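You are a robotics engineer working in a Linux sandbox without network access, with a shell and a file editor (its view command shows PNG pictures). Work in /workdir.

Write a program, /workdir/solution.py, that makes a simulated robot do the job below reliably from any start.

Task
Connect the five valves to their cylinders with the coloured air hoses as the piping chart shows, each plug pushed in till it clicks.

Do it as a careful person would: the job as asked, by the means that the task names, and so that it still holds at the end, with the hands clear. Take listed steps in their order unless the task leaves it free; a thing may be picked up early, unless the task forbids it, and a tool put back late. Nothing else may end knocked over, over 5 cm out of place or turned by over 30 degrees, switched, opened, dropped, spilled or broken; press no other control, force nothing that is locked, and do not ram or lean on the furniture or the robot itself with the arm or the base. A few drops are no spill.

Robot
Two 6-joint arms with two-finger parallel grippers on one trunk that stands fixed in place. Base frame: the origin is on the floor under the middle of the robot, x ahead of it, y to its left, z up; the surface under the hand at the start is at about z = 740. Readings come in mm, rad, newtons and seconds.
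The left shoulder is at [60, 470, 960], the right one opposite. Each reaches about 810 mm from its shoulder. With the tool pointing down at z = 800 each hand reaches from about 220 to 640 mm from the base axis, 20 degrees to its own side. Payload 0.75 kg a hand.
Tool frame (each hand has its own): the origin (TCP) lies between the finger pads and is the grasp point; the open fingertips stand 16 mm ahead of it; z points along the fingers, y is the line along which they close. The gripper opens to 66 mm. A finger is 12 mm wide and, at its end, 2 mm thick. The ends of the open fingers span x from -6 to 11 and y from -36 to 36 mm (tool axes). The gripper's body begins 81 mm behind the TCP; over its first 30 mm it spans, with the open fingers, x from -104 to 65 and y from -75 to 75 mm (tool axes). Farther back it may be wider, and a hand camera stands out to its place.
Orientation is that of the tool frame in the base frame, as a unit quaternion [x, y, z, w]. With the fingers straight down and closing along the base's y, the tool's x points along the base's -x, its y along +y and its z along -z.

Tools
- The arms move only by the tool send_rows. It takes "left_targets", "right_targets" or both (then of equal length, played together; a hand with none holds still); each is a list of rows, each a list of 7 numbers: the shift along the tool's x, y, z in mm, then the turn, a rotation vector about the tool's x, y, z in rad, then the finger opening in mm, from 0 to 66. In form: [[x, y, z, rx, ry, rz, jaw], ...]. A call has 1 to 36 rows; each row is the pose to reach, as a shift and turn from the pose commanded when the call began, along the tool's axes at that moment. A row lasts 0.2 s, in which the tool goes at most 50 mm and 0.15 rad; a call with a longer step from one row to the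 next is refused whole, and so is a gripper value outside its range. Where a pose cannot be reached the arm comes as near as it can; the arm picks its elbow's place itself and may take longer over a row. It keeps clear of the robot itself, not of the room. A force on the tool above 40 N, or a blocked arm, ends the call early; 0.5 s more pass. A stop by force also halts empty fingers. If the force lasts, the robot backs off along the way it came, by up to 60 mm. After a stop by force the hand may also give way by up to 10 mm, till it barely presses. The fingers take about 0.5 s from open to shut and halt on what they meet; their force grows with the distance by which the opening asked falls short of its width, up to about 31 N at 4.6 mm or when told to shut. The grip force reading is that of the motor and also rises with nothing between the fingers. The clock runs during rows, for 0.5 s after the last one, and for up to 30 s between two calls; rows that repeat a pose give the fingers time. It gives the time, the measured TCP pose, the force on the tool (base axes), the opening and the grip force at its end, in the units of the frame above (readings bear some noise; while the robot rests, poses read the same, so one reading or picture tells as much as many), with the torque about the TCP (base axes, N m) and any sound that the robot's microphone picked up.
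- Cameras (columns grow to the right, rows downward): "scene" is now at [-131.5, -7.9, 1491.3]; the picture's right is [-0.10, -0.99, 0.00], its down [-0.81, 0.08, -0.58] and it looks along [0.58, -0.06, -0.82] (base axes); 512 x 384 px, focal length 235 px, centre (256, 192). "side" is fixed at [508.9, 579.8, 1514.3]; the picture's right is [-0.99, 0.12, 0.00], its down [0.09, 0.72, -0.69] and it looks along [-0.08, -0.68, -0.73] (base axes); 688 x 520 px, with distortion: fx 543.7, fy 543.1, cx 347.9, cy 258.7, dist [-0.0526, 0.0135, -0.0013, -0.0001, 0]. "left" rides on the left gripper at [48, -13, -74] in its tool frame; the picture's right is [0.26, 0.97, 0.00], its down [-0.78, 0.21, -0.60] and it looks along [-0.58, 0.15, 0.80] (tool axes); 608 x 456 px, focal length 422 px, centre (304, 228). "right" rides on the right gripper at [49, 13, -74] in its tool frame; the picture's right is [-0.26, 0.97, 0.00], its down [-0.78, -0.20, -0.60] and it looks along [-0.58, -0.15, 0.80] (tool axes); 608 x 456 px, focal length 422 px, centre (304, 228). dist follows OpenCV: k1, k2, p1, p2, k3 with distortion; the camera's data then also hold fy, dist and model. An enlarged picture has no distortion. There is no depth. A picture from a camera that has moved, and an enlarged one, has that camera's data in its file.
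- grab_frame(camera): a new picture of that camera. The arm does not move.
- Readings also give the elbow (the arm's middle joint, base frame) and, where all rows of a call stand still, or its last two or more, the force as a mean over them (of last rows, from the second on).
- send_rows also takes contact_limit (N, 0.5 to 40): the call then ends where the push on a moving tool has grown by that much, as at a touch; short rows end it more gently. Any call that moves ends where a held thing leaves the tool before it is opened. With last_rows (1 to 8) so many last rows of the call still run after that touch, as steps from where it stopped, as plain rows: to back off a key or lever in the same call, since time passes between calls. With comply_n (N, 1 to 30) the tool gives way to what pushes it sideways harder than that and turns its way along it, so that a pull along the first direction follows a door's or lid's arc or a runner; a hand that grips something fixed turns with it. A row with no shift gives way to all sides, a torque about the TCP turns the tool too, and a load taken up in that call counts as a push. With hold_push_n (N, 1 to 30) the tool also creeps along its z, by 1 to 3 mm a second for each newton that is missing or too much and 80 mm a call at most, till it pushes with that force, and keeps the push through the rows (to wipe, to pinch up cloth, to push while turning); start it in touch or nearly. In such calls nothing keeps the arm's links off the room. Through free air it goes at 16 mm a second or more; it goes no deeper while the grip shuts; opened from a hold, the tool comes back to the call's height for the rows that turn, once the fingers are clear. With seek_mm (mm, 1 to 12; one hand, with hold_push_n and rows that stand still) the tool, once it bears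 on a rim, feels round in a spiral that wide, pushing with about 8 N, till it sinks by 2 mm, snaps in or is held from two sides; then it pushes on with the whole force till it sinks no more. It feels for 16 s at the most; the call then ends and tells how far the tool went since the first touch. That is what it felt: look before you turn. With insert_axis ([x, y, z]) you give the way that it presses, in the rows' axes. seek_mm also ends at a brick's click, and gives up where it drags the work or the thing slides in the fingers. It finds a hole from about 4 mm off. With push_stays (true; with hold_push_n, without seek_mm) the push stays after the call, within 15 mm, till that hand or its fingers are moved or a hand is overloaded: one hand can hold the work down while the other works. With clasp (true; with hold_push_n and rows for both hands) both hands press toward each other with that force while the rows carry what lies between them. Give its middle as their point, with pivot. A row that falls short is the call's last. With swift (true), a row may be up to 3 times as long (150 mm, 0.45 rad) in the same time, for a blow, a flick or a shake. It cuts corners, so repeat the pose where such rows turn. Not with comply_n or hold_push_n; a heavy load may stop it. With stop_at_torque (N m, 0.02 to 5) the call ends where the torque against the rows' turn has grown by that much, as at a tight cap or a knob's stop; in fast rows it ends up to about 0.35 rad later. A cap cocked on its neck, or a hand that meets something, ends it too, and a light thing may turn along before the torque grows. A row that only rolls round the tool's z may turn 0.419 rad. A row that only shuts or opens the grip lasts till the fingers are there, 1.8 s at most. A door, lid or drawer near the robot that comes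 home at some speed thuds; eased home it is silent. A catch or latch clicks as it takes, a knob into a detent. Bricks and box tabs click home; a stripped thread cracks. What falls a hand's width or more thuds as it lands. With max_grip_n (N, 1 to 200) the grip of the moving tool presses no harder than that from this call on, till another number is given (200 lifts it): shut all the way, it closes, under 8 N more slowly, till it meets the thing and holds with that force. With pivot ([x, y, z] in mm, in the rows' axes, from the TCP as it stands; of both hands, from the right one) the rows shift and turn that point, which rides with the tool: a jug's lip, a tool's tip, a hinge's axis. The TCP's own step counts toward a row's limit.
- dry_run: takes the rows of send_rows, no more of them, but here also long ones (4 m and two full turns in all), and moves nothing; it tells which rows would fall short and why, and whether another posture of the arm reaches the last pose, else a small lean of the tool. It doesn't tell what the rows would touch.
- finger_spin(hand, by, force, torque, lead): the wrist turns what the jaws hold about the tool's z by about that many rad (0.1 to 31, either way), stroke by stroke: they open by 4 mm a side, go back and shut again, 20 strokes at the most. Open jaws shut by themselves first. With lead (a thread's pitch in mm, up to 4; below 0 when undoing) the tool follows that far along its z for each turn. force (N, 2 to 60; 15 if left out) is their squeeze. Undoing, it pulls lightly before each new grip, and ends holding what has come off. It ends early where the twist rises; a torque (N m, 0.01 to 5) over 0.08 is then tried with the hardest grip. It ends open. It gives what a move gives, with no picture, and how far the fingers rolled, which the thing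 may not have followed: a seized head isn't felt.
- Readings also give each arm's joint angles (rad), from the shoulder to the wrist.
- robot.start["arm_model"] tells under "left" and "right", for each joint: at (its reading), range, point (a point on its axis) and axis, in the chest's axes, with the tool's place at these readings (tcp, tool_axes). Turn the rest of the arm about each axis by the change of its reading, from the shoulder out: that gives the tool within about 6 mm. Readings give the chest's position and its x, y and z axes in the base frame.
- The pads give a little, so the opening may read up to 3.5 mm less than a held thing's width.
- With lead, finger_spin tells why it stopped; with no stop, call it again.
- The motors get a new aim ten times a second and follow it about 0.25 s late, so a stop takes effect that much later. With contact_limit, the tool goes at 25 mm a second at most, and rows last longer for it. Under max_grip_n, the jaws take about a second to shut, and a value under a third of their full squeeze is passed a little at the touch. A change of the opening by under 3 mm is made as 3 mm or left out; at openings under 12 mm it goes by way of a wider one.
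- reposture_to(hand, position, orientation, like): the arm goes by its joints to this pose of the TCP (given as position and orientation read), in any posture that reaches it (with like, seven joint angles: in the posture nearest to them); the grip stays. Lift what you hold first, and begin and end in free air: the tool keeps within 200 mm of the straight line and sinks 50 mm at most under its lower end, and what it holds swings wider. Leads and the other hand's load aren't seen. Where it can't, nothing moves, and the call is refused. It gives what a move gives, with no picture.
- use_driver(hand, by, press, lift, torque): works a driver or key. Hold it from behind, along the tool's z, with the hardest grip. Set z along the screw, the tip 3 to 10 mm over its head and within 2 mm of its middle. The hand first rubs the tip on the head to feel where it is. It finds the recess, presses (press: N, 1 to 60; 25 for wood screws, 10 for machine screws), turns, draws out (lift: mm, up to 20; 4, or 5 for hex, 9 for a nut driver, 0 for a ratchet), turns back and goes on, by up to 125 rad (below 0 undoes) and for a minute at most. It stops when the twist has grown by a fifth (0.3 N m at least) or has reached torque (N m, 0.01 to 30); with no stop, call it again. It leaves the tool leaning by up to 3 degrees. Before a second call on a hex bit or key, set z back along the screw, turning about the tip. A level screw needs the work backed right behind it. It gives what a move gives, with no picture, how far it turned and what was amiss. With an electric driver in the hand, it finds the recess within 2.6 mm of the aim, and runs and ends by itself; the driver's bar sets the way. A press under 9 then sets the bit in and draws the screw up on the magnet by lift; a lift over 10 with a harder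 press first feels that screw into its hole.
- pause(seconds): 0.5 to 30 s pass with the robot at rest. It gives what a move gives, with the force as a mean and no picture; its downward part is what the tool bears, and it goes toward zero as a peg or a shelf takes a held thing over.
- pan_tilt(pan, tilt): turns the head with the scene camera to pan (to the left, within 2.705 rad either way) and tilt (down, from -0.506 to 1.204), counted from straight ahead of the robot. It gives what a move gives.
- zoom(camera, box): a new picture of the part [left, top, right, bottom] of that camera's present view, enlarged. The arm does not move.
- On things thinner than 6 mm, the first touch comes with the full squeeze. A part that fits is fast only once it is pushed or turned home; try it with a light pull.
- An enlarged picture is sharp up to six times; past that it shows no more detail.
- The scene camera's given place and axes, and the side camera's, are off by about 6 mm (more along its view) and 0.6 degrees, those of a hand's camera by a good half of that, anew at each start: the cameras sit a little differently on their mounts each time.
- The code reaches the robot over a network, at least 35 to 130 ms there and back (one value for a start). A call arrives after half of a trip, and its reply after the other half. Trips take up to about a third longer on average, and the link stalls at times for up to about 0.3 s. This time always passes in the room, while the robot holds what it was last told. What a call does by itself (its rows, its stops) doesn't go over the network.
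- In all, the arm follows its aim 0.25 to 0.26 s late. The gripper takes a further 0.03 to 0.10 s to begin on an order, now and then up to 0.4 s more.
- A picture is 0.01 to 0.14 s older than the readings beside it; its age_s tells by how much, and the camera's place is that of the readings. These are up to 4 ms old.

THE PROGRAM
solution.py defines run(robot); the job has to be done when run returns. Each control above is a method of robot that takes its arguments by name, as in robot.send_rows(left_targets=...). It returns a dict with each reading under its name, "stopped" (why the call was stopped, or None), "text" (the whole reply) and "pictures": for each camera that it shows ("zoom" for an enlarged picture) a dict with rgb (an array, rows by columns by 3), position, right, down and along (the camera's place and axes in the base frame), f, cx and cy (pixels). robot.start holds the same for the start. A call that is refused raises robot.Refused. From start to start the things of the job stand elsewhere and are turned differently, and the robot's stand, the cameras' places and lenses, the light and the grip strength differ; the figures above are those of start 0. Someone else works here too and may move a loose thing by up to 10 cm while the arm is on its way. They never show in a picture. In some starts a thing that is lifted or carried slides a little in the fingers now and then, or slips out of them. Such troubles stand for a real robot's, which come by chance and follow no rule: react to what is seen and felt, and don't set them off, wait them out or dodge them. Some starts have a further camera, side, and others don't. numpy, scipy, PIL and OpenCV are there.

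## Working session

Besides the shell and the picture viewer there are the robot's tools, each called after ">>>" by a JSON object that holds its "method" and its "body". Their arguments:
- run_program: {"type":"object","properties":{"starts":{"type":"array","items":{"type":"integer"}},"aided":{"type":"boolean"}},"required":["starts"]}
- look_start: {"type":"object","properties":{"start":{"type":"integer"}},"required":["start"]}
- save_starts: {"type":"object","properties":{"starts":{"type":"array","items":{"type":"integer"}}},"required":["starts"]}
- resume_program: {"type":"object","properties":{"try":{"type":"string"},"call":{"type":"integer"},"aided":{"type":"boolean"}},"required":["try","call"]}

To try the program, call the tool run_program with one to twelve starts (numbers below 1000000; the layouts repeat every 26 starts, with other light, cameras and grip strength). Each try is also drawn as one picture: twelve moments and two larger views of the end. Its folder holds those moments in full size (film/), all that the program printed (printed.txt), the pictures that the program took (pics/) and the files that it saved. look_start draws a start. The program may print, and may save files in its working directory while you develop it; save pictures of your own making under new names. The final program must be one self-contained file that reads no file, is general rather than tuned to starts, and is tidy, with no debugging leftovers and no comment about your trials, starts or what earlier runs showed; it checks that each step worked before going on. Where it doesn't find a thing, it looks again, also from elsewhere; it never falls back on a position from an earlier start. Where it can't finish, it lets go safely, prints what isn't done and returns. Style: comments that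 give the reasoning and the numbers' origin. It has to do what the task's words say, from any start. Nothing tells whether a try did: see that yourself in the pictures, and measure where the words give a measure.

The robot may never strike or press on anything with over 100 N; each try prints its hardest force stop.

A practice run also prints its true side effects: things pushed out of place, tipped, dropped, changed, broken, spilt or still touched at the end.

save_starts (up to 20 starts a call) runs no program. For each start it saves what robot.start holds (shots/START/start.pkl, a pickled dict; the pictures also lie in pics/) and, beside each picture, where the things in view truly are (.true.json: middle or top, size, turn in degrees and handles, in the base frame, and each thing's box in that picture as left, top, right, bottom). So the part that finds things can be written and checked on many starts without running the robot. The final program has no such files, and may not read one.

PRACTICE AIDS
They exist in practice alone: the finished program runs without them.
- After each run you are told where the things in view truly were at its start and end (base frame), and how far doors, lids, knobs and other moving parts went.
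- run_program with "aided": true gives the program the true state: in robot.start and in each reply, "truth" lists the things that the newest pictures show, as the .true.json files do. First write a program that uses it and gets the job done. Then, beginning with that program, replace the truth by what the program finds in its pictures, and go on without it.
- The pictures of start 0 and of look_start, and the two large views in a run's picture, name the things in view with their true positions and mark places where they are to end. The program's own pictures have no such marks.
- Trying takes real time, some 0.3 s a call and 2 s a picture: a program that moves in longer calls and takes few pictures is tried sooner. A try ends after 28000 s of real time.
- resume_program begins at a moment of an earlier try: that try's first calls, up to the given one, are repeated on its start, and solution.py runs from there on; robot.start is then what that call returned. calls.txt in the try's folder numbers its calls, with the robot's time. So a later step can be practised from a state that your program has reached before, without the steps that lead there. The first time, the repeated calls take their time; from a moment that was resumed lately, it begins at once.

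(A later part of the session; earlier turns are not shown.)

```bash
cd /workdir && sed -n 331,600p src/p7_job.py; cat src/dev.py; cat sum.sh; cat t13.py
```

```text
    # ---- choosing what to do

    def ports(self, colour):
        return [port for port, c in enumerate(self.colours) if c == colour]

    def empty_ports(self, colour):
        return [port for port in self.ports(colour) if port not in self.seated]

    def loose_ends(self, colour):
        """For each loose end of a hose: its plug (None if that does not show) and the hose's line from there."""
        line = self.survey.lines[colour]
        lines = [line, line[::-1]] if len(line) > 12 else []
        for port in self.seated.intersection(self.ports(colour)):
            lines = sorted(lines, key=lambda line: -np.linalg.norm(line[0] - PORT_Y[port] * Y))[:1]
        plugs = [None] * len(lines)
        for plug in self.survey.plugs[colour][::-1] if lines else []:
            plugs[np.argmin([np.linalg.norm(line[0] - plug[:3, 3]) for line in lines])] = plug
        return list(zip(plugs, lines))

    def crowding(self, colour, plug, margin=0.):
        """From 0 to 1 as other hoses come from just outside the open fingers to touching the sleeve.

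        A connected hose may hang in the air, where the head camera misplaces it by some 8 mm.
        """
        room = min(self.survey.finger_room(plug, [c]) - 8 * (not self.empty_ports(c)) for c in COLOURS if c != colour)
        return np.clip((21 + margin - room) / (9 + margin), 0, 1)

    def low_ways(self, port):
        """The ways to a port with the hose trailing on the bench. Far from its shoulder an arm's weak waist yields."""
        rolls = [(port_roll(hand, PLAIN_HOLD, port), hand) for hand in self.hands]
        lever = lambda hand: abs(apply(hand.rack, PORT_Y[port] * Y)[1] - hand.arm.points[1, 1])
        return [(roll[0] + max(0, lever(hand) - 450) / 1.5, hand, None) for roll, hand in rolls if roll]

    def high_ways(self, colour, port, other):
        """The ways to a port that lay the hose out afresh, each with the best place for the other port's plug."""
        ways, second = [], Goal(colour, other, self.low_ways(other))
        # A hand lays the hose to its own side. Were the other port not there too, the hose would have to cross itself.
        for cost, hand, _ in (way for way in self.low_ways(port) if way[1].sign * (port - other) > 0):
            places = []
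            for awkward, x, out in FAR_PLACES:
                far = np.array([x, PORT_Y[port] + hand.sign * out, LYING])
                plug = frame(spin(Z, hand.sign * 80 * DEG), far - 15 * X)  # it slides a little as it lands
                onward, free = self.direct(second, plug, 8), self.survey.value(self.survey.foreign, far[None])[0]
                if onward and lowering(hand, PLAIN_HOLD, port, far, self.survey):
                    places.append((onward.cost + awkward + max(0, 85 - free) + 40 * self.crowding(colour, plug, 35), far))
            ways += [(cost + c / 2, hand, far) for c, far in sorted(places, key=lambda place: place[0])[:1]]
        return ways

    def direct(self, goal, plug, spare=0.):
        """The step that takes a plug straight to its port, or None."""
        steps = []
        for cost, hand, far in goal.ways:
            grip = best_grip(PLUGGING_GRIPS, hand, plug, self.survey, spare)
            if grip:
                if far is not None:  # from the other side a hose is not drawn out first, but torn up under any loops
                    cost += max(0, 100 - hand.sign * plug[1, 3]) * (.7 if self.survey.over[goal.colour] else .2)
                steps.append(Step(cost + grip[0], goal.colour, goal.port, hand, grip[1], plug, far=far))
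        return cheapest(steps)

    def moving(self, goal, handle, ahead=0.):
        """The step that lays a plug where it can be gripped for its port, or None.

        The handle is the plug itself, or a place on the hose with the plug so many mm ahead of it.
        """
        colour, port, ways = goal
        grips = [(grip.cost(hand, handle, self.survey), hand, grip) for hand in self.hands
                 for grip in (HOSE_GRIPS if ahead else MOVING_GRIPS)]
        grips = sorted((g for g in grips if g[0] is not None), key=lambda g: g[0])[:8]
        # From a seated plug the hose runs straight for some 85 mm before it bends.
        anchors = [(-90, PORT_Y[p], LYING) for p in self.ports(colour) if p in self.seated]
        reach, end = .88 * (HOSE_LENGTH - 85 - ahead), apply(handle, ahead * X)
        least_way = min(35 + 20 * sum(step.port == port for step in self.history), 100)
        places, turns = [], range(-25, 26, 25) if ahead else range(-150, 151, 25)
        for x, dy, turn in itertools.product(range(-115, -221, -26), range(-240, 241, 40), turns if grips else []):
            place = plug = frame(spin(Z, heading(handle) + turn * DEG), (x, handle[1, 3] + dy, LYING))
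            shift = place[:3, 3] - handle[:3, 3]
            onward = shift @ handle[:3, 0]
            if ahead:  # what is ahead of the fingers is pushed, or else trails after them
                way = unit(end + max(0, onward) * handle[:3, 0] - place[:3, 3])
                plug = frame(spin(Z, np.arctan2(way[1], way[0])), place[:3, 3] + ahead * way)
            if (np.linalg.norm(shift) > least_way and abs(heading(plug)) < 115 * DEG
                    and self.survey.value(self.survey.foreign, plug[None, :3, 3]) > 60
                    and all(.45 * reach < np.linalg.norm(place[:3, 3] - anchor) < reach for anchor in anchors)):
                # Turning is dear, since the hose springs most of the way back; and pushed, it buckles.
                cost = np.linalg.norm(shift) / 4 + abs(turn) + max(0, -onward) / 4
                places.append((cost + 100 * self.crowding(colour, plug, 12), place, plug))
        easiest = min(way[0] for way in ways)
        for cost, place, plug in sorted(places, key=lambda p: p[0])[:120]:
            then = self.direct(goal, plug, 8)
            if then and then.cost < easiest + 40:
                for grip_cost, hand, grip in grips:
                    if grip.cost(hand, place, self.survey) is not None:
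                        return Step(then.cost + 40 + cost / 2 + grip_cost, colour, port, hand, grip, handle, ahead > 0, place)
        return None

    def tugging(self, goal, line):
        """The step that frees a plug by its hose: from under others, off the rack or up over the bench's edge."""
        hidden = np.clip(HOSE_LENGTH - 5 * len(line), 0, 180)
        handles = []
        for i in range(10, min(len(line) - 25, 50), 3):
            way = line[i - 3] - line[i + 3]
            handle = frame(spin(Z, np.arctan2(way[1], way[0])), line[i]) @ frame(p=-GRIP * X)
            # Near the rack a hose may hang in the air, where the head camera misplaces it.
            cost = i + 150 * self.crowding(goal.colour, handle, 5) + max(0, line[i, 0] + 60)
            handles.append((cost + self.repeats(goal.colour, handle, True), handle, 5 * i + hidden))
        handles = [h for h in sorted(handles, key=lambda h: h[0])
                   if any(best_grip(HOSE_GRIPS, hand, h[1], self.survey) for hand in self.hands)]
        for cost, handle, ahead in handles[:4]:
            step = self.moving(goal, handle, ahead)
            if step:
                return step._replace(cost=step.cost + cost + 40)
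        return None

    def repeats(self, colour, handle, moves):
        """What it costs to grip a hose where a step of the same kind has gripped it before."""
        return sum(55 for step in self.history if step.colour == colour and (step.place is not None) == moves
                   and np.linalg.norm(step.handle[:3, 3] - handle[:3, 3]) < 25)

    def step_for(self, goal, ends, extra=0.):
        """The cheapest way to bring one of some ends to a port; roundabout ones are worked out only if they can win."""
        if not goal.ways:
            return None
        plugs, steps = [plug for plug, _ in ends if plug is not None], []
        for way, least, weight in ((self.direct, 0, 130), (self.moving, 40, 70)):
            for plug in plugs:
                burden = weight * self.crowding(goal.colour, plug) + self.repeats(goal.colour, plug, least > 0)
                if not any(step.cost < least + burden for step in steps) and (step := way(goal, plug)):
                    steps.append(step._replace(cost=step.cost + burden))
        if not any(step.cost < 110 for step in steps):
            steps += [self.tugging(goal, line) for _, line in ends]
        step = cheapest(steps)
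        extra += 50 * max(0, sum(earlier.port == goal.port for earlier in self.history) - 2)
        return step and step._replace(cost=step.cost + extra)

    def first_step(self, colour, covered, woven):
        """The step that begins a loose hose.

        Lifted, a hose takes along whatever lies loose on top of it. So it waits for that to go, or if
        the hoses are woven, it is drawn out low: each end to the port on its own side, or it would kink.
        """
        ports, ends, steps = self.empty_ports(colour), self.loose_ends(colour), []
        for port, other in () if covered else (ports, ports[::-1]):
            steps.append(self.step_for(Goal(colour, port, self.high_ways(colour, port, other)), ends))
        extra = -60 if woven else 250 if covered else 130
        if len(ends) == 2 and not any(step and step.cost < extra for step in steps):
            ends.sort(key=lambda end: -end[1][0, 1])
            for port, end, side in zip(ports, ends, (1, -1)):
                # A hose whose other end lies straight before the port springs out over the bench's edge.
                risk = 2 * max(0, 300 - side * (PORT_Y[port] - end[1][-1, 1]))
                steps.append(self.step_for(Goal(colour, port, self.low_ways(port)), [end], extra + risk))
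        return cheapest(steps)

    def next_step(self):
        """The next step: a hose that is begun is finished, or else the easiest one is begun.

        Among equals the one nearest the rack comes first, since the others' loops would cover its plugs.
        """
        woven = loose = {colour for colour in COLOURS if len(self.empty_ports(colour)) == 2}
        covers = {colour: self.survey.over[colour] & loose for colour in loose}
        for _ in loose:
            woven = {colour for colour in woven if covers[colour] & woven}
        steps = []
        for colour in filter(self.empty_ports, COLOURS):
            if colour in loose:
                step = self.first_step(colour, bool(covers[colour]), colour in woven)
            else:
                port, = self.empty_ports(colour)
                step = self.step_for(Goal(colour, port, self.low_ways(port)), self.loose_ends(colour))
            if step:
                begun = colour not in loose or any(earlier.colour == colour for earlier in self.history[-1:])
                steps.append(step._replace(cost=step.cost - self.survey.lines[colour][:, 0].mean() - 300 * begun))
        return cheapest(steps)

    # ---- doing it

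    def recover(self, step):
        """After a setback: takes the force off, and lays down what the hand holds."""
        hand = step.hand
        with contextlib.suppress(Setback):
            hand.relax()
        if hand.held is not None and hand.gap > 2:
            if np.linalg.norm(self.tip(hand, step.port)) < 90:
                with contextlib.suppress(Setback):
                    hand.step_to(shifted(hand.pose(), -20 * X))
            for place in [p for p in self.refuges if step.grip.cost(hand, p, self.survey, -4) is not None][:2]:
                with contextlib.suppress(Setback):
                    return self.lay_down(step, place)
        with contextlib.suppress(Setback):
            self.let_go(step)

    def carry_out(self, step):
        try:
            self.take(step)
            if step.place is None:
                self.plug_in(step)
            else:
                self.lay_down(step, step.place)
        except (Setback, np.linalg.LinAlgError) as setback:
            print('Setback with the %s hose for %s: %s' % (step.colour, PORTS[step.port], setback))
            self.recover(step)
        if step.port not in self.seated:
            self.history.append(step)
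        self.park(step.hand)

    def check_ports(self):
        """Looks at the bench afresh. A port counts as empty again if its plug lies on the bench instead."""
        self.survey = Survey(self.bench_views(), self.camera)
        for port, colour in enumerate(self.colours):
            loose = len(set(self.ports(colour)) - self.seated)
            if len(self.survey.plugs[colour]) > loose and not self.survey.shows_plug(port, colour):
                self.seated.discard(port)

    def work(self):
        for hand in self.hands:
            hand.reposture(self.parking(hand))
        if not self.look_round():
            raise Setback('the rack or the chart cannot be made out')
        for hand in self.hands:
            if not self.calibrate(hand):
                raise Setback('the %s hand does not see the rack' % hand.side)
        for _ in range(MOST_STEPS):
            self.check_ports()
            if len(self.seated) == len(PORTS):
                return
            step = self.next_step()
            if step:
                self.carry_out(step)
            elif not self.look_round():
                raise Setback('no loose plug can be seen or reached')
        self.check_ports()


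def cheapest(steps):
    return min(filter(None, steps), key=lambda step: step.cost, default=None)


def next_try(misses):
    """The likeliest place of the bore (y, z), given where the tip has met the face."""
    places = np.mgrid[-4:4.1:.25, -4:4.1:.25].reshape(2, -1).T
    odds = (1 + (places ** 2).sum(1) / 1.5) ** -2
    for miss in misses:
        odds *= 1 - .85 * np.exp(-(((places - miss) ** 2).sum(1) / .9) ** 2)
    return places[cv2.GaussianBlur(odds.reshape(33, 33), (0, 0), 2).argmax()]


def run(robot):
    job = Job(robot)
    try:
        job.work()
    except Setback as setback:
        print('Stopped: %s' % setback)
    empty = [name for port, name in enumerate(PORTS) if port not in job.seated]
    print('Not connected: ' + ', '.join(empty) if empty else 'All ten plugs have clicked into their ports.')


# ================= DEV LOGGING (not part of the final program)
import pickle, time, traceback, os
np.set_printoptions(precision=1, suppress=True, linewidth=220)
LOG = []; T0 = time.time(); STATE = dict(n=0, truth=None, t=0, k=0, out=[])
def say(*a):
    STATE['out'].append('[%d %.0fs] ' % (STATE['n'], STATE['t']) + ' '.join(str(x) for x in a))
class Spy:
    def __init__(s, robot): s.r = robot; s.start = robot.start; s.Refused = robot.Refused
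    def __getattr__(s, name):
        def call(**k):
            r = getattr(s.r, name)(**k); STATE['n'] += 1; STATE['t'] = r.get('time_s', STATE['t'])
            if r.get('truth'): STATE['truth'] = r['truth']
            if r['stopped']: say('STOPPED', r['stopped'][:200])
            for l in r['text'].split('\n'):
                if 'heard' in l: say(l)
            return r
        return call
def _img(view, k=1):
    im = (255 * (np.clip(view.rgb[..., ::-1], 0, 255) / 255.) ** .7).astype('uint8')
    return cv2.resize(im, None, fx=k, fy=k, interpolation=cv2.INTER_CUBIC)
def _draw(view, model, T, im, k=1):
    E, uv, n, sc = project_edges(view, model(inverse(T)[:3, 3]), T)
    if len(E):
        d, f = find_edges(view, E, uv, n, 2); good = f & (abs(d) < 2.5 * np.hypot(E[ACCURACY] * sc, .25))
        for p, g in zip(uv, good): cv2.circle(im, tuple(int(v * 16) for v in p * k - .5), 12, (255, 255, 0) if g else (0, 0, 255), -1, cv2.LINE_AA, 4)
def _save(tag, im, flip=True):
    im = np.ascontiguousarray(im[::-1, ::-1]) if flip else im
    cv2.imwrite('d%04d_%s.jpg' % (STATE['n'], tag), im, [1, 88])
def _patch(owner, name, after=None, before=None):
    old = getattr(owner, name) if owner else globals()[name]
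    def new(*a, **k):
        if before: before(*a, **k)
        out = old(*a, **k)
        if after: after(out, *a, **k)
        return out
    setattr(owner, name, new) if owner else globals().__setitem__(name, new)
def _true(colour, near, hand):
    best = None
    for t in STATE['truth'] or []:
        if t['name'] == colour + ' hose plug':
            p = apply(inverse(hand.rack @ nudge(hand.errors[8:14])), t['centre'])
            if best is None or np.linalg.norm(p - near) < np.linalg.norm(best - near): best = p
    return None if best is None else best - near
_lastfit = {}
def _fit_plug(fit, view, colour, T, prior, search=True):
    _lastfit['plug'] = (view, colour, fit, view.hidden.copy())
    if search: say('    search share %.2f x' % fit.share, fit.x[:3], fit.x[3:] / DEG)
    LOG.append(dict(kind='plugfit', n=STATE['n'], colour=colour, T=T, prior=prior, search=search, pose=fit.pose, share=fit.share, f=view.f))
_patch(None, 'fit_plug', _fit_plug)
def _plugpic(im=None, T=None):
    view, colour, fit, hidden = _lastfit['plug']; h, view.hidden = view.hidden, hidden
    im = _img(view) if im is None else im
    _draw(view, lambda e: plug_edges(e, colour), fit.pose if T is None else T, im); view.hidden = h
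    return im
def _desc(T): return '%s yaw %.0f pitch %.1f' % (T[:3, 3], heading(T) / DEG, np.arcsin(T[2, 0]) / DEG)
_old_spot = Job.spot
def _spot(hand, step, expected, doubt):
    plug = _old_spot(hand, step, expected, doubt)
    if plug is None: say(' spot NONE')
    else: say(' spot', _desc(plug), 'moved', plug[:3, 3] - expected[:3, 3])
    if not step.bare: _save('spot', _plugpic())
    return plug
Job.spot = staticmethod(_spot)
def _hose(F, view, colour, T):
    im = _img(view)
    for G, c in ((T, (0, 0, 255)), (F, (255, 255, 0))):
        if G is not None: cv2.polylines(im, [view.pixels(apply(G, [[GRIP - 18, 0, -5], [GRIP + 18, 0, -5]])).astype(int)], False, c, 1)
    _save('spot', im)
_patch(None, 'find_hose', _hose)
def _held(held): return 'held %s lean %.1f skew %.1f' % (apply(held, GRIP * X), np.arctan2(held[2, 0], -held[0, 0]) / DEG, np.arcsin(held[1, 0]) / DEG)
_patch(Job, 'take', lambda out, job, s: say(' took gap', s.hand.gap, _held(s.hand.held)), lambda job, s: say('TAKE', s.hand.side, s.colour, PORTS[s.port], _desc(s.handle), 'lean %.0f roll %.0f' % (s.grip.lean / DEG, s.grip.roll / DEG), 'back' * s.grip.backward, 'BARE' * bool(s.bare), 'crowd %.2f cost %.0f' % (job.crowding(s.colour, s.handle), s.cost)) or STATE.update(k=STATE['k'] + 1))
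_patch(Job, 'lay_down', None, lambda job, s, place: (STATE.pop('port', None), say('LAY', _desc(place))))
def _feel(out, job, hand, view, colour, search):
    if 'felt' not in STATE: say(' felt', _held(hand.held), 'share %.2f' % hand.clarity); _save('took', _plugpic(None, hand.mount @ hand.held)); STATE['felt'] = 1
_patch(Job, 'feel', _feel)
def _sight(out, hand, view, y, wide=0):
    im = _img(view); _draw(view, rack_edges, hand.to_camera(), im); _lastfit['rack'] = im
    if wide: say(' sight', hand.side, out is not None, numbers(hand.fix)[:3], numbers(hand.fix)[3:] / DEG); _save('cal', im)
_patch(Hand, 'sight_rack', _sight)
def _align(out, job, hand, colour, port, search=False, wide=0):
    P = hand.pose() @ hand.held; at = frame(p=PORT_Y[port] * Y); fx = numbers(inverse(at) @ hand.fix @ at)
    say('  align tip', job.tip(hand, port), 'dir %.1f %.1f' % (heading(P) / DEG, np.arcsin(P[2, 0]) / DEG), _held(hand.held), 'share %.2f' % _lastfit['plug'][2].share, 'rack', out is not None, 'fix', fx[:3], fx[3:] / DEG)
    _save('align', _plugpic(_lastfit['rack'], hand.mount @ hand.held)); STATE['port'] = port
_patch(Job, 'align', _align)
_patch(Job, 'plug_in', lambda *a: say('SEATED'), lambda job, s: (say('PLUG', s.colour, PORTS[s.port], np.round((port_roll(s.hand, s.hand.held, s.port) or (0, 0))[1] / DEG), 'far', s.far), STATE.pop('port', None), STATE.pop('felt', None)))
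_patch(Job, 'push', lambda out, job, hand, port, *a: say('  push', job.robot.clicks > len(job.seated), 'f', STATE.get('lastf'), 'depth %.1f' % job.tip(hand, port)[0], 'lag0 %.0f' % (1e3 * (hand.aim - hand.q)[0])), lambda job, hand, port, *a: say('  touch', job.tip(hand, port)))
_patch(Hand, 'press', None, lambda hand, T, lead, force, at: STATE.update(force=force[0], lastf=force[0]))
def _sent(out, hand, aims):
    LOG.append(dict(kind='move', n=STATE['n'], side=hand.side, q=hand.q, aim=hand.aim, pose=hand.pose(), gap=hand.gap, F=hand.reply[hand.side + '_wrist_force']))
    if 'port' in STATE and hand.held is not None:
        P = hand.pose() @ hand.held
        say('     tip', Job.tip(hand, STATE['port']), 'dir %.1f %.1f' % (heading(P) / DEG, np.arcsin(P[2, 0]) / DEG), 'f', STATE.pop('force', ''), 'F', np.array(hand.reply[hand.side + '_wrist_force']), 'lag', np.round((hand.aim - hand.q) * 1e3).astype(int))
_patch(Hand, 'send', _sent)
def _survey(out, S, views, camera):
    STATE.pop('port', None)
    im = (255 * (S.image[..., ::-1] / 255) ** .75).astype('uint8')
    cv2.drawContours(im, cv2.findContours(np.uint8(S.open), cv2.RETR_LIST, cv2.CHAIN_APPROX_NONE)[0], -1, (255, 0, 255), 1)
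    px = lambda p: (int((p[1] - S.YS[0]) / 2), int((p[0] - S.XS[0]) / 2))
    for c, l in S.lines.items():
        if len(l): [cv2.circle(im, px(p), 4, (255, 255, 255), 1) for p in l[[0, -1]]]
    for c, l in S.plugs.items():
        for F in l: cv2.arrowedLine(im, px(F[:3, 3]), px(apply(F, [50, 0, 0])), (255, 255, 255), 1)
    _save('survey', im); LOG.append(dict(kind='survey', n=STATE['n'], camera=camera, count=len(views), truth=STATE['truth']))
_patch(Survey, '__init__', _survey)
_print = print
def print(*a): say('PRINT', *a)
def run(robot):
    job = Job(Spy(robot))
    try:
        if 'RESUME' in globals(): RESUME(job)
        job.work()
    except Exception: say(traceback.format_exc()); _print(traceback.format_exc()[-500:])
    _print('seated', len(job.seated), 'steps', STATE['k'], 'cpu %.0f' % time.process_time(), 'real %.0f' % (time.time() - T0))
    open('dev.txt', 'w').write('\n'.join(STATE['out']) + '\n')
    pickle.dump(dict(log=LOG, colours=job.colours, hands=[dict(side=h.side, rack=h.rack, mount=h.mount, errors=h.errors) for h in job.hands]), open('log.pkl', 'wb'))
_old_travel = travel
def travel(hand, goal, survey, held=None, pace=1.):
    _old_travel(hand, goal, survey, held, pace)
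    if held is not None: say('  carried', (hand.pose() @ held)[:3, 3], 'err', hand.pose()[:3, 3] - goal[:3, 3], 'F', np.array(hand.reply[hand.side + '_wrist_force']))
MOST_STEPS = 26
#!/bin/bash
# one line per step
python3 - "$@" <<'PY'
import sys,re
for run in sys.argv[1:]:
    print('==',run);cur=''
    for l in open(run+'/dev.txt'):
        m=re.match(r'\[(\d+) \d+s\] +(.*)',l)
        if not m: continue
        n,t=m.groups();t=re.sub(r'(-?\d+)\.\d*',r'\1',t) if 'crowd' not in t else t;t=re.sub(r' +',' ',t).replace('[ ','[').replace(' ]',']')
        if t.startswith('TAKE'):
            if cur: print(cur)
            t=re.sub(r'(-?\d+)\.\d*([ \]])',r'\1\2',t.split('crowd')[0])+'cr'+t.split('crowd')[1]
            cur=n+' '+re.sub(r' pitch \S+| -3[01]\]',lambda m:']' if ']' in m.group() else '',t[5:]).replace('VALVE ','').replace('LANE ','L').replace('lean ','l').replace('roll ','r').replace('yaw ','').replace('left','L').replace('right','R').replace('cost ','c')
        elif t.startswith('LAY'): cur+=' '+re.sub(r' pitch \S+| -3\d\]',lambda m:']' if ']' in m.group() else '',t).replace('yaw ','')
        elif t.startswith('PLUG'): cur+=' PLUG'+(' far'+t.split('far')[1].replace(' -31','') if 'None' not in t else '')
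        elif t.startswith('push'): cur+=' +' if 'True' in t else ' x'
        elif t.startswith('PRINT'): cur+=' !'+t.split(': ',1)[-1][:45]
        elif t.startswith('STOPPED'): cur+=' STOP'
        elif t.startswith('SEATED'): cur+=' OK'
        elif 'heard' in t and 'snap' not in t: cur+=' <'+t[:30]+'>'
    print(cur)
PY
from t12 import *
import sys,prog
def mkjob(run,D):
    class R: start=pickle.load(open('shots/%d/start.pkl'%(int(run.split('start')[1])%26),'rb'));Refused=Exception
    j=Job(R);j.colours=D['colours']
    for h,d in zip(j.hands,D['hands']): h.rack,h.mount,h.errors=d['rack'],d['mount'],d['errors']
    return j
def desc(s):
    d=lambda T:'%s %.0f'%(np.round(T[:2,3]),heading(T)/DEG)
    return s and '%s %s %s cost %.0f %s lean %.0f roll %.0f %s %s %s'%(s.colour,PORTS[s.port],s.hand.side,s.cost,d(s.handle),s.grip.lean/DEG,s.grip.roll/DEG,'back'*s.grip.backward,'BARE'*bool(s.bare),('' if s.far is None else 'far %s'%s.far[:2]) if s.place is None else '-> '+d(s.place))
def setup(run,n,views,cam,D):
    j=mkjob(run,D);j.survey=S=Survey(views,cam);j.seated={p for p,c in enumerate(D['colours']) if S.shows_plug(p,c)}
    for p in list(j.seated):
        l=S.lines[D['colours'][p]]
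        if not len(l) or np.linalg.norm(l[[0,-1],:2]-(0,PORT_Y[p]),axis=1).min()>35: j.seated.discard(p)
    return j
if __name__=='__main__':
    run=sys.argv[1];want=list(map(int,sys.argv[2:]))
    for n,views,cam,D in surveys(run):
        if want and n not in want: continue
        j=setup(run,n,views,cam,D)
        if want:
            old=j.step_for
            def spy(goal,ends,extra=0):
                s=old(goal,ends,extra);print('     ',goal.colour,PORTS[goal.port],[(round(w[0]),w[1].side[0]) for w in goal.ways],'|',desc(s));return s
            j.step_for=spy
        t=time.time();s=j.next_step();print(n,desc(s),'%.1fs'%(time.time()-t))
```

```bash
cd /workdir && ./sum.sh runs/026_start3 runs/026_start5 runs/026_start9 runs/026_start12; cat t12.py; cat t26.py; cat t27.py; cat ed.py; cat mont.py
```

```text
== runs/026_start3
31 L red A [-117 280] 91 l40 r-12 cr 0.00 c172 PLUG far [-130 354] + OK
82 L red L1 [-184 393] -120 l40 r18 back cr 0.00 c-40 LAY [-219 233] -95
100 R black D [-91 -267] -77 l40 r0 cr 0.00 c165 PLUG far [-215 -387] + OK
148 R black LIFT [-229 -370] -87 l40 r0 cr 0.00 c-125 PLUG + OK
188 R green E [-133 -297] -106 l40 r0 cr 0.00 c78 PLUG far [-185 -419] + OK
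238 R green L4 [-209 -414] -82 l40 r0 cr 0.00 c-133 PLUG + OK
279 R blue B [-199 -347] -84 l40 r0 cr 0.00 c221 PLUG far [-215 -303] x x + OK
363 L yellow C [-47 191] 79 l20 r-18 cr 0.00 c315 LAY [-115 231] 79
381 L yellow C [-113 247] 78 l40 r-12 cr 0.00 c-25 PLUG far [-185 335] x x + OK
479 L yellow L2 [-250 309] 96 l40 r0 cr 0.00 c-127 PLUG + OK
== runs/026_start5
31 R black D [-256 -326] -90 l40 r-12 cr 0.00 c205 PLUG far [-185 -377] <heard: thud> + OK
80 R black LIFT [-212 -372] -87 l40 r0 cr 0.00 c-127 PLUG + OK
121 L red A [-117 119] 91 l0 r0 cr 0.52 c256 LAY [-167 239] 91
142 L red L1 [-166 242] 93 l40 r-12 cr 0.00 c-198 PLUG + OK
181 R red A [-107 -123] -67 l40 r0 cr 0.40 c-110 !something is in the way of a finger
198 R red A [-106 -121] -69 l20 r0 cr 0.65 c-50 LAY [-167 -41] -69 !something holds the hand back LAY [-105 -118] -70
218 R red A [-135 -97] -69 l40 r0 cr 1.00 c36 !the fingers shut to 21 mm
238 L red A [-155 15] -73 l15 r0 BARE cr 0.00 c92 LAY [-219 95] -73
256 L red A [-255 -69] -93 l40 r-12 cr 0.00 c48 PLUG + OK
298 R green E [-115 -249] -96 l20 r0 cr 1.00 c245 LAY [-193 -249] -96 <heard: pop>
316 R green E [-214 -239] -100 l40 r0 cr 0.00 c-130 PLUG far [-215 -429] + OK
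364 R green L4 [-231 -410] -92 l40 r0 cr 0.00 c-128 PLUG x x + OK
442 R blue B [-134 -118] 82 l40 r0 cr 0.00 c172 PLUG far [-185 -293] + OK
490 R blue L3 [-200 -290] -84 l40 r0 cr 0.00 c-146 PLUG + OK
530 R yellow L2 [-117 -291] -97 l40 r0 cr 0.00 c227 PLUG far [-215 -180] + OK
579 R yellow C [-234 -165] -97 l40 r0 cr 0.10 c-126 PLUG + OK
== runs/026_start9
31 R green L4 [-141 -257] -100 l40 r0 cr 0.00 c59 PLUG x + OK
91 R green E [-148 142] 90 l40 r0 cr 1.00 c-51 PLUG + OK
133 L red L1 [-236 151] 88 l20 r0 cr 0.00 c194 LAY [-219 191] 88
151 L red L1 [-221 193] 90 l40 r0 cr 0.00 c156 PLUG x + OK
209 R red A [-181 -135] -92 l20 r0 cr 1.00 c-39 LAY [-193 -55] -92
228 L red A [-191 -63] -79 l40 r-12 cr 0.00 c-129 PLUG x x + OK
313 R black D [-245 -95] -94 l0 r0 BARE cr 0.00 c324 LAY [-219 -55] -94
331 R black D [-231 -129] -99 l40 r0 cr 0.00 c-108 PLUG far [-185 -377] x + OK
408 R black LIFT [-222 -388] -92 l40 r0 cr 0.00 c-131 STOP !stopped in row 1 (right hand): the force on t
424 R black LIFT [-220 -389] -90 l20 r0 cr 0.00 c-78 LAY [-167 -349] -90
442 R black LIFT [-167 -354] -65 l40 r0 cr 0.00 c-133 PLUG + OK
481 R blue B [-280 -288] -90 l40 r-24 cr 0.00 c329 PLUG far [-185 -293] x STOP x + OK
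599 R blue L3 [-281 -267] -106 l40 r-12 cr 0.00 c-105 PLUG + OK
638 R yellow C [-31 -237] -99 l0 r-36 back cr 1.00 c499 STOP !stopped in row 2 (right hand): the force on t
== runs/026_start12
31 R green E [-53 -109] -94 l40 r24 cr 0.00 c103 PLUG far [-150 -424] x + OK
100 R green L4 [-172 -426] -77 l40 r0 cr 0.00 c-147 PLUG x x x x + OK
216 R black D [-158 -368] -89 l40 r0 cr 0.00 c161 PLUG far [-150 -382] + OK
266 R black LIFT [-184 -375] -78 l40 r0 cr 0.00 c-138 STOP !stopped in row 1 (right hand): the force on t
282 R black LIFT [-188 -375] -78 l40 r0 cr 0.00 c-82 PLUG x + OK
338 R yellow L2 [-115 -330] -92 l40 r0 cr 0.00 c218 PLUG far [-150 -175] x + OK
404 R yellow C [-136 -182] -82 l40 r0 cr 1.00 c-43 PLUG + OK
444 L red A [-181 214] 95 l20 r0 cr 0.00 c245 LAY [-193 254] 95
462 L red A [-193 258] 94 l40 r0 cr 0.00 c-86 PLUG far [-130 354] + OK
509 L red L1 [-204 390] -96 l40 r0 back cr 0.00 c-48 LAY [-115 270] -96
527 L red L1 [-213 400] 90 l40 r0 cr 0.00 c-125 PLUG !the plug does not show in the fingers LAY [-212 397] 86
552 L red L1 [-213 401] 82 l40 r12 cr 0.00 c-66 PLUG STOP <heard: thud> !stopped in row 14 (left hand): the held thing
571 R blue B [-239 -188] -87 l40 r-24 cr 0.00 c273 PLUG far [-150 -298] + OK
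621 R blue L3 [-206 -294] -86 l40 r0 cr 0.00 c-140 PLUG + OK
from t9 import *
def surveys(run):
    D=pickle.load(open(run+'/log.pkl','rb'))
    for l in D['log']:
        if l['kind']=='survey':
            n=l['n']
            try: views=[loadpic(run,n-k)[0] for k in range(l['count'])]
            except ValueError: continue
            yield n,views,l['camera'],D
def show(S):
    im=(255*(S.image[...,::-1]/255)**.75).astype('uint8')
    px=lambda p:(int((p[1]-S.YS[0])/2),int((p[0]-S.XS[0])/2))
    for c,l in S.lines.items():
        if len(l): cv2.polylines(im,[np.array([px(p) for p in l])],False,(255,255,255),1);[cv2.circle(im,px(p),4,(255,0,255),1) for p in l[[0,-1]]]
    for c,l in S.plugs.items():
        for F in l: cv2.arrowedLine(im,px(F[:3,3]),px(apply(F,[50,0,0])),(0,255,255),1)
    return flip(im)
if __name__=='__main__':
    ims=[]
    for run in sys.argv[1:]:
        for n,views,cam,D in surveys(run):
            t=time.time();S=Survey(views,cam);ims.append(show(S))
            print(n,[len(l)*5 for l in S.lines.values()],np.array([int(S.shows_plug(p,c)) for p,c in enumerate(D['colours'])]),'%.1fs'%(time.time()-t))
    mont(ims,3,'v/a.png')
import pickle,numpy as np,re,sys
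np.set_printoptions(precision=1,suppress=True,linewidth=200)
for run in sys.argv[1:]:
    D=pickle.load(open(run+'/log.pkl','rb'));M=[l for l in D['log'] if l['kind']=='move']
    T=[(int(m.group(1)),m.group(2)) for m in re.finditer(r'\[(\d+) \d+s\] TAKE (.*)',open(run+'/dev.txt').read())]
    for n,t in T[:14]:
        ms=[m for m in M if n<m['n']<=n+12][:9]
        print(n,t[:12],re.search(r'lean \S+ roll \S+',t).group(),' '.join('%.1f/%.0f/%.0f'%(m['pose'][2,3]+39.3,m['gap'],m['F'][2]) for m in ms[2:]))
from t9 import *
ims=[]
for a in sys.argv[1:]:
    run,n=a.split(':');v,side=loadpic('runs/'+run,int(n));im=(255*(v.rgb[...,::-1]/255)**.7).astype('uint8');ims.append(flip(im) if side in('left','right') else im)
mont(ims,3,'v/a.png')
def sub(path, old, new):
    path='src/'+path; s=open(path).read(); assert s.count(old)==1, (path, s.count(old), old[:70]); open(path,'w').write(s.replace(old,new))
def cut(path, start, end, new):
    path='src/'+path; s=open(path).read(); assert s.count(start)==1,(path,s.count(start),start); a=s.index(start); b=len(s) if end is None else s.index(end,a+1); open(path,'w').write(s[:a]+new+s[b:])
P1,P2,P3,P4,P5,P6,P7,DEV='p1_geometry.py p2_vision.py p3_models.py p4_scene.py p5_hand.py p6_plan.py p7_job.py dev.py'.split()
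import cv2, numpy as np, sys
def mont(imgs, cols, out, size=None, labels=None):
    ims=[]
    for i,im in enumerate(imgs):
        if isinstance(im,str): im=cv2.imread(im)
        if im is None: im=np.zeros((100,100,3),np.uint8)
        if size: im=cv2.resize(im,size,interpolation=cv2.INTER_AREA if im.shape[1]>size[0] else cv2.INTER_CUBIC)
        im=im.copy()
        if labels: cv2.putText(im,str(labels[i]),(4,16),0,0.55,(0,255,255),2)
        ims.append(im)
    h=max(i.shape[0] for i in ims); w=max(i.shape[1] for i in ims)
    rows=(len(ims)+cols-1)//cols
    M=np.zeros((rows*h,cols*w,3),np.uint8)
    for i,im in enumerate(ims):
        r,c=divmod(i,cols); M[r*h:r*h+im.shape[0],c*w:c*w+im.shape[1]]=im
    cv2.imwrite(out,M)
if __name__=='__main__':
    mont(sys.argv[3:],int(sys.argv[2]),sys.argv[1],labels=[s.split('/')[-1][:-4] for s in sys.argv[3:]])
```

```bash
cd /workdir && python3 mont.py v/a.png 3 runs/026_start3/d*_survey.jpg; ls runs/026_start3/d*_survey.jpg | wc -l; df -h /workdir | tail -1; du -sh runs
```

```text
12
/dev/vda        252G  5.0G   77G   7% /
3.1G	runs
```

View /workdir/v/a.png

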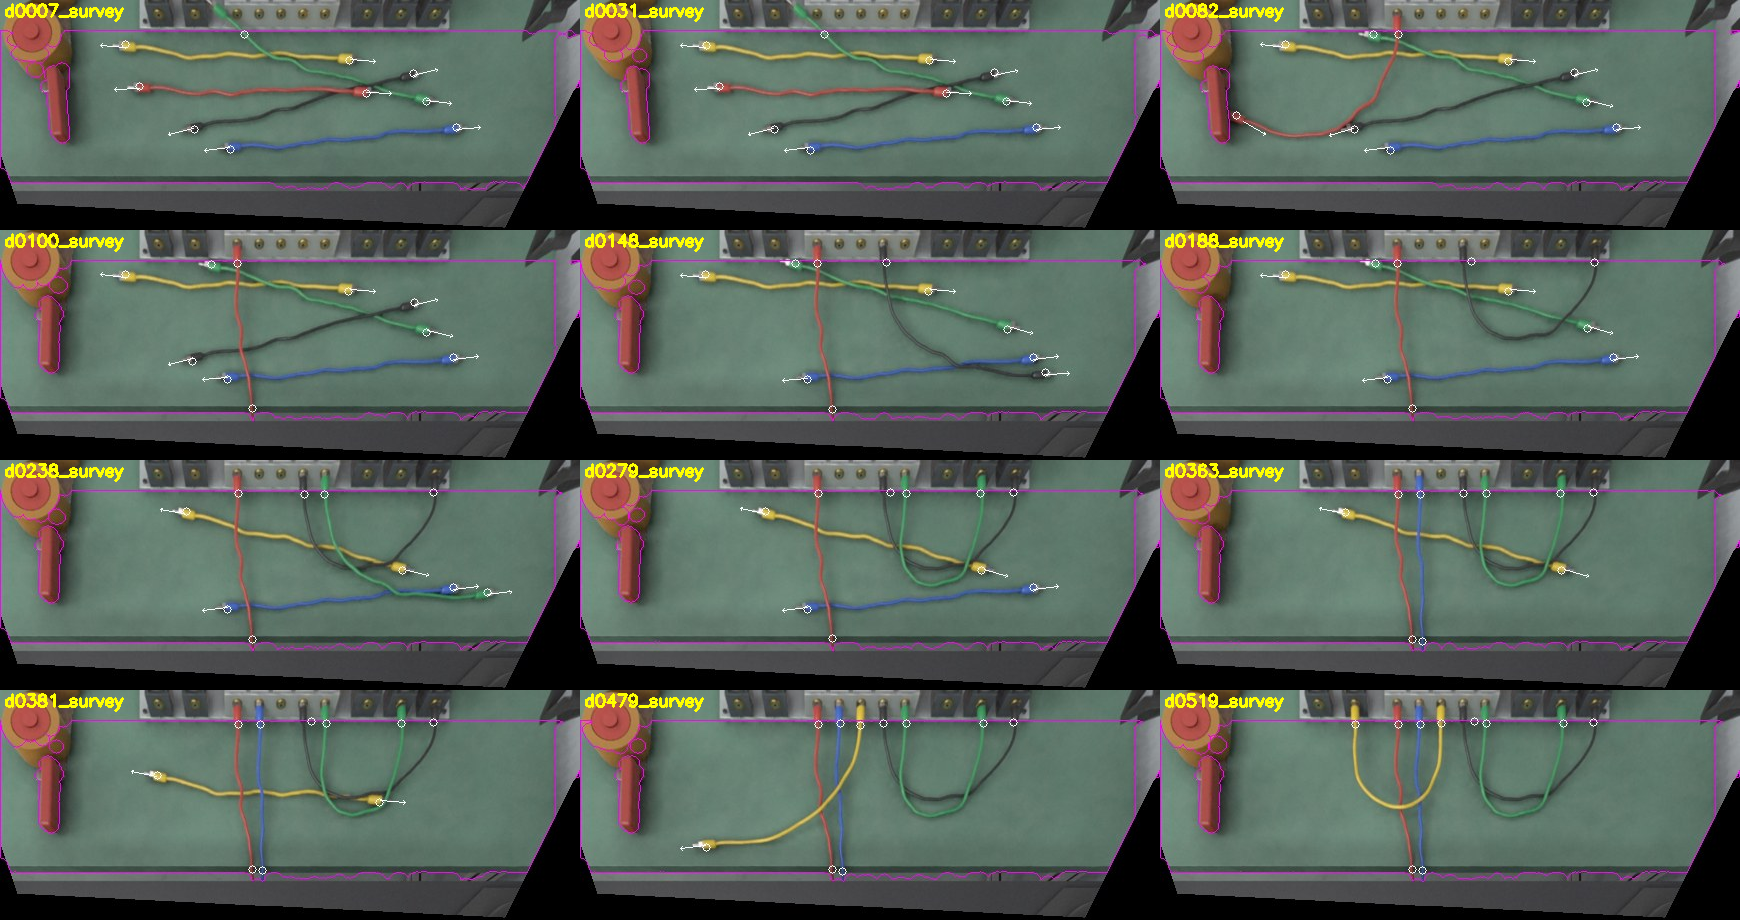

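```bash
cd /workdir && python3 mont.py v/a.png 3 $(ls runs/026_start5/d*_survey.jpg | tail -n +2 | head -15); python3 mont.py v/b.png 3 $(ls runs/026_start9/d*_survey.jpg | tail -n +2 | head -15)
```

```text
(no output)
```

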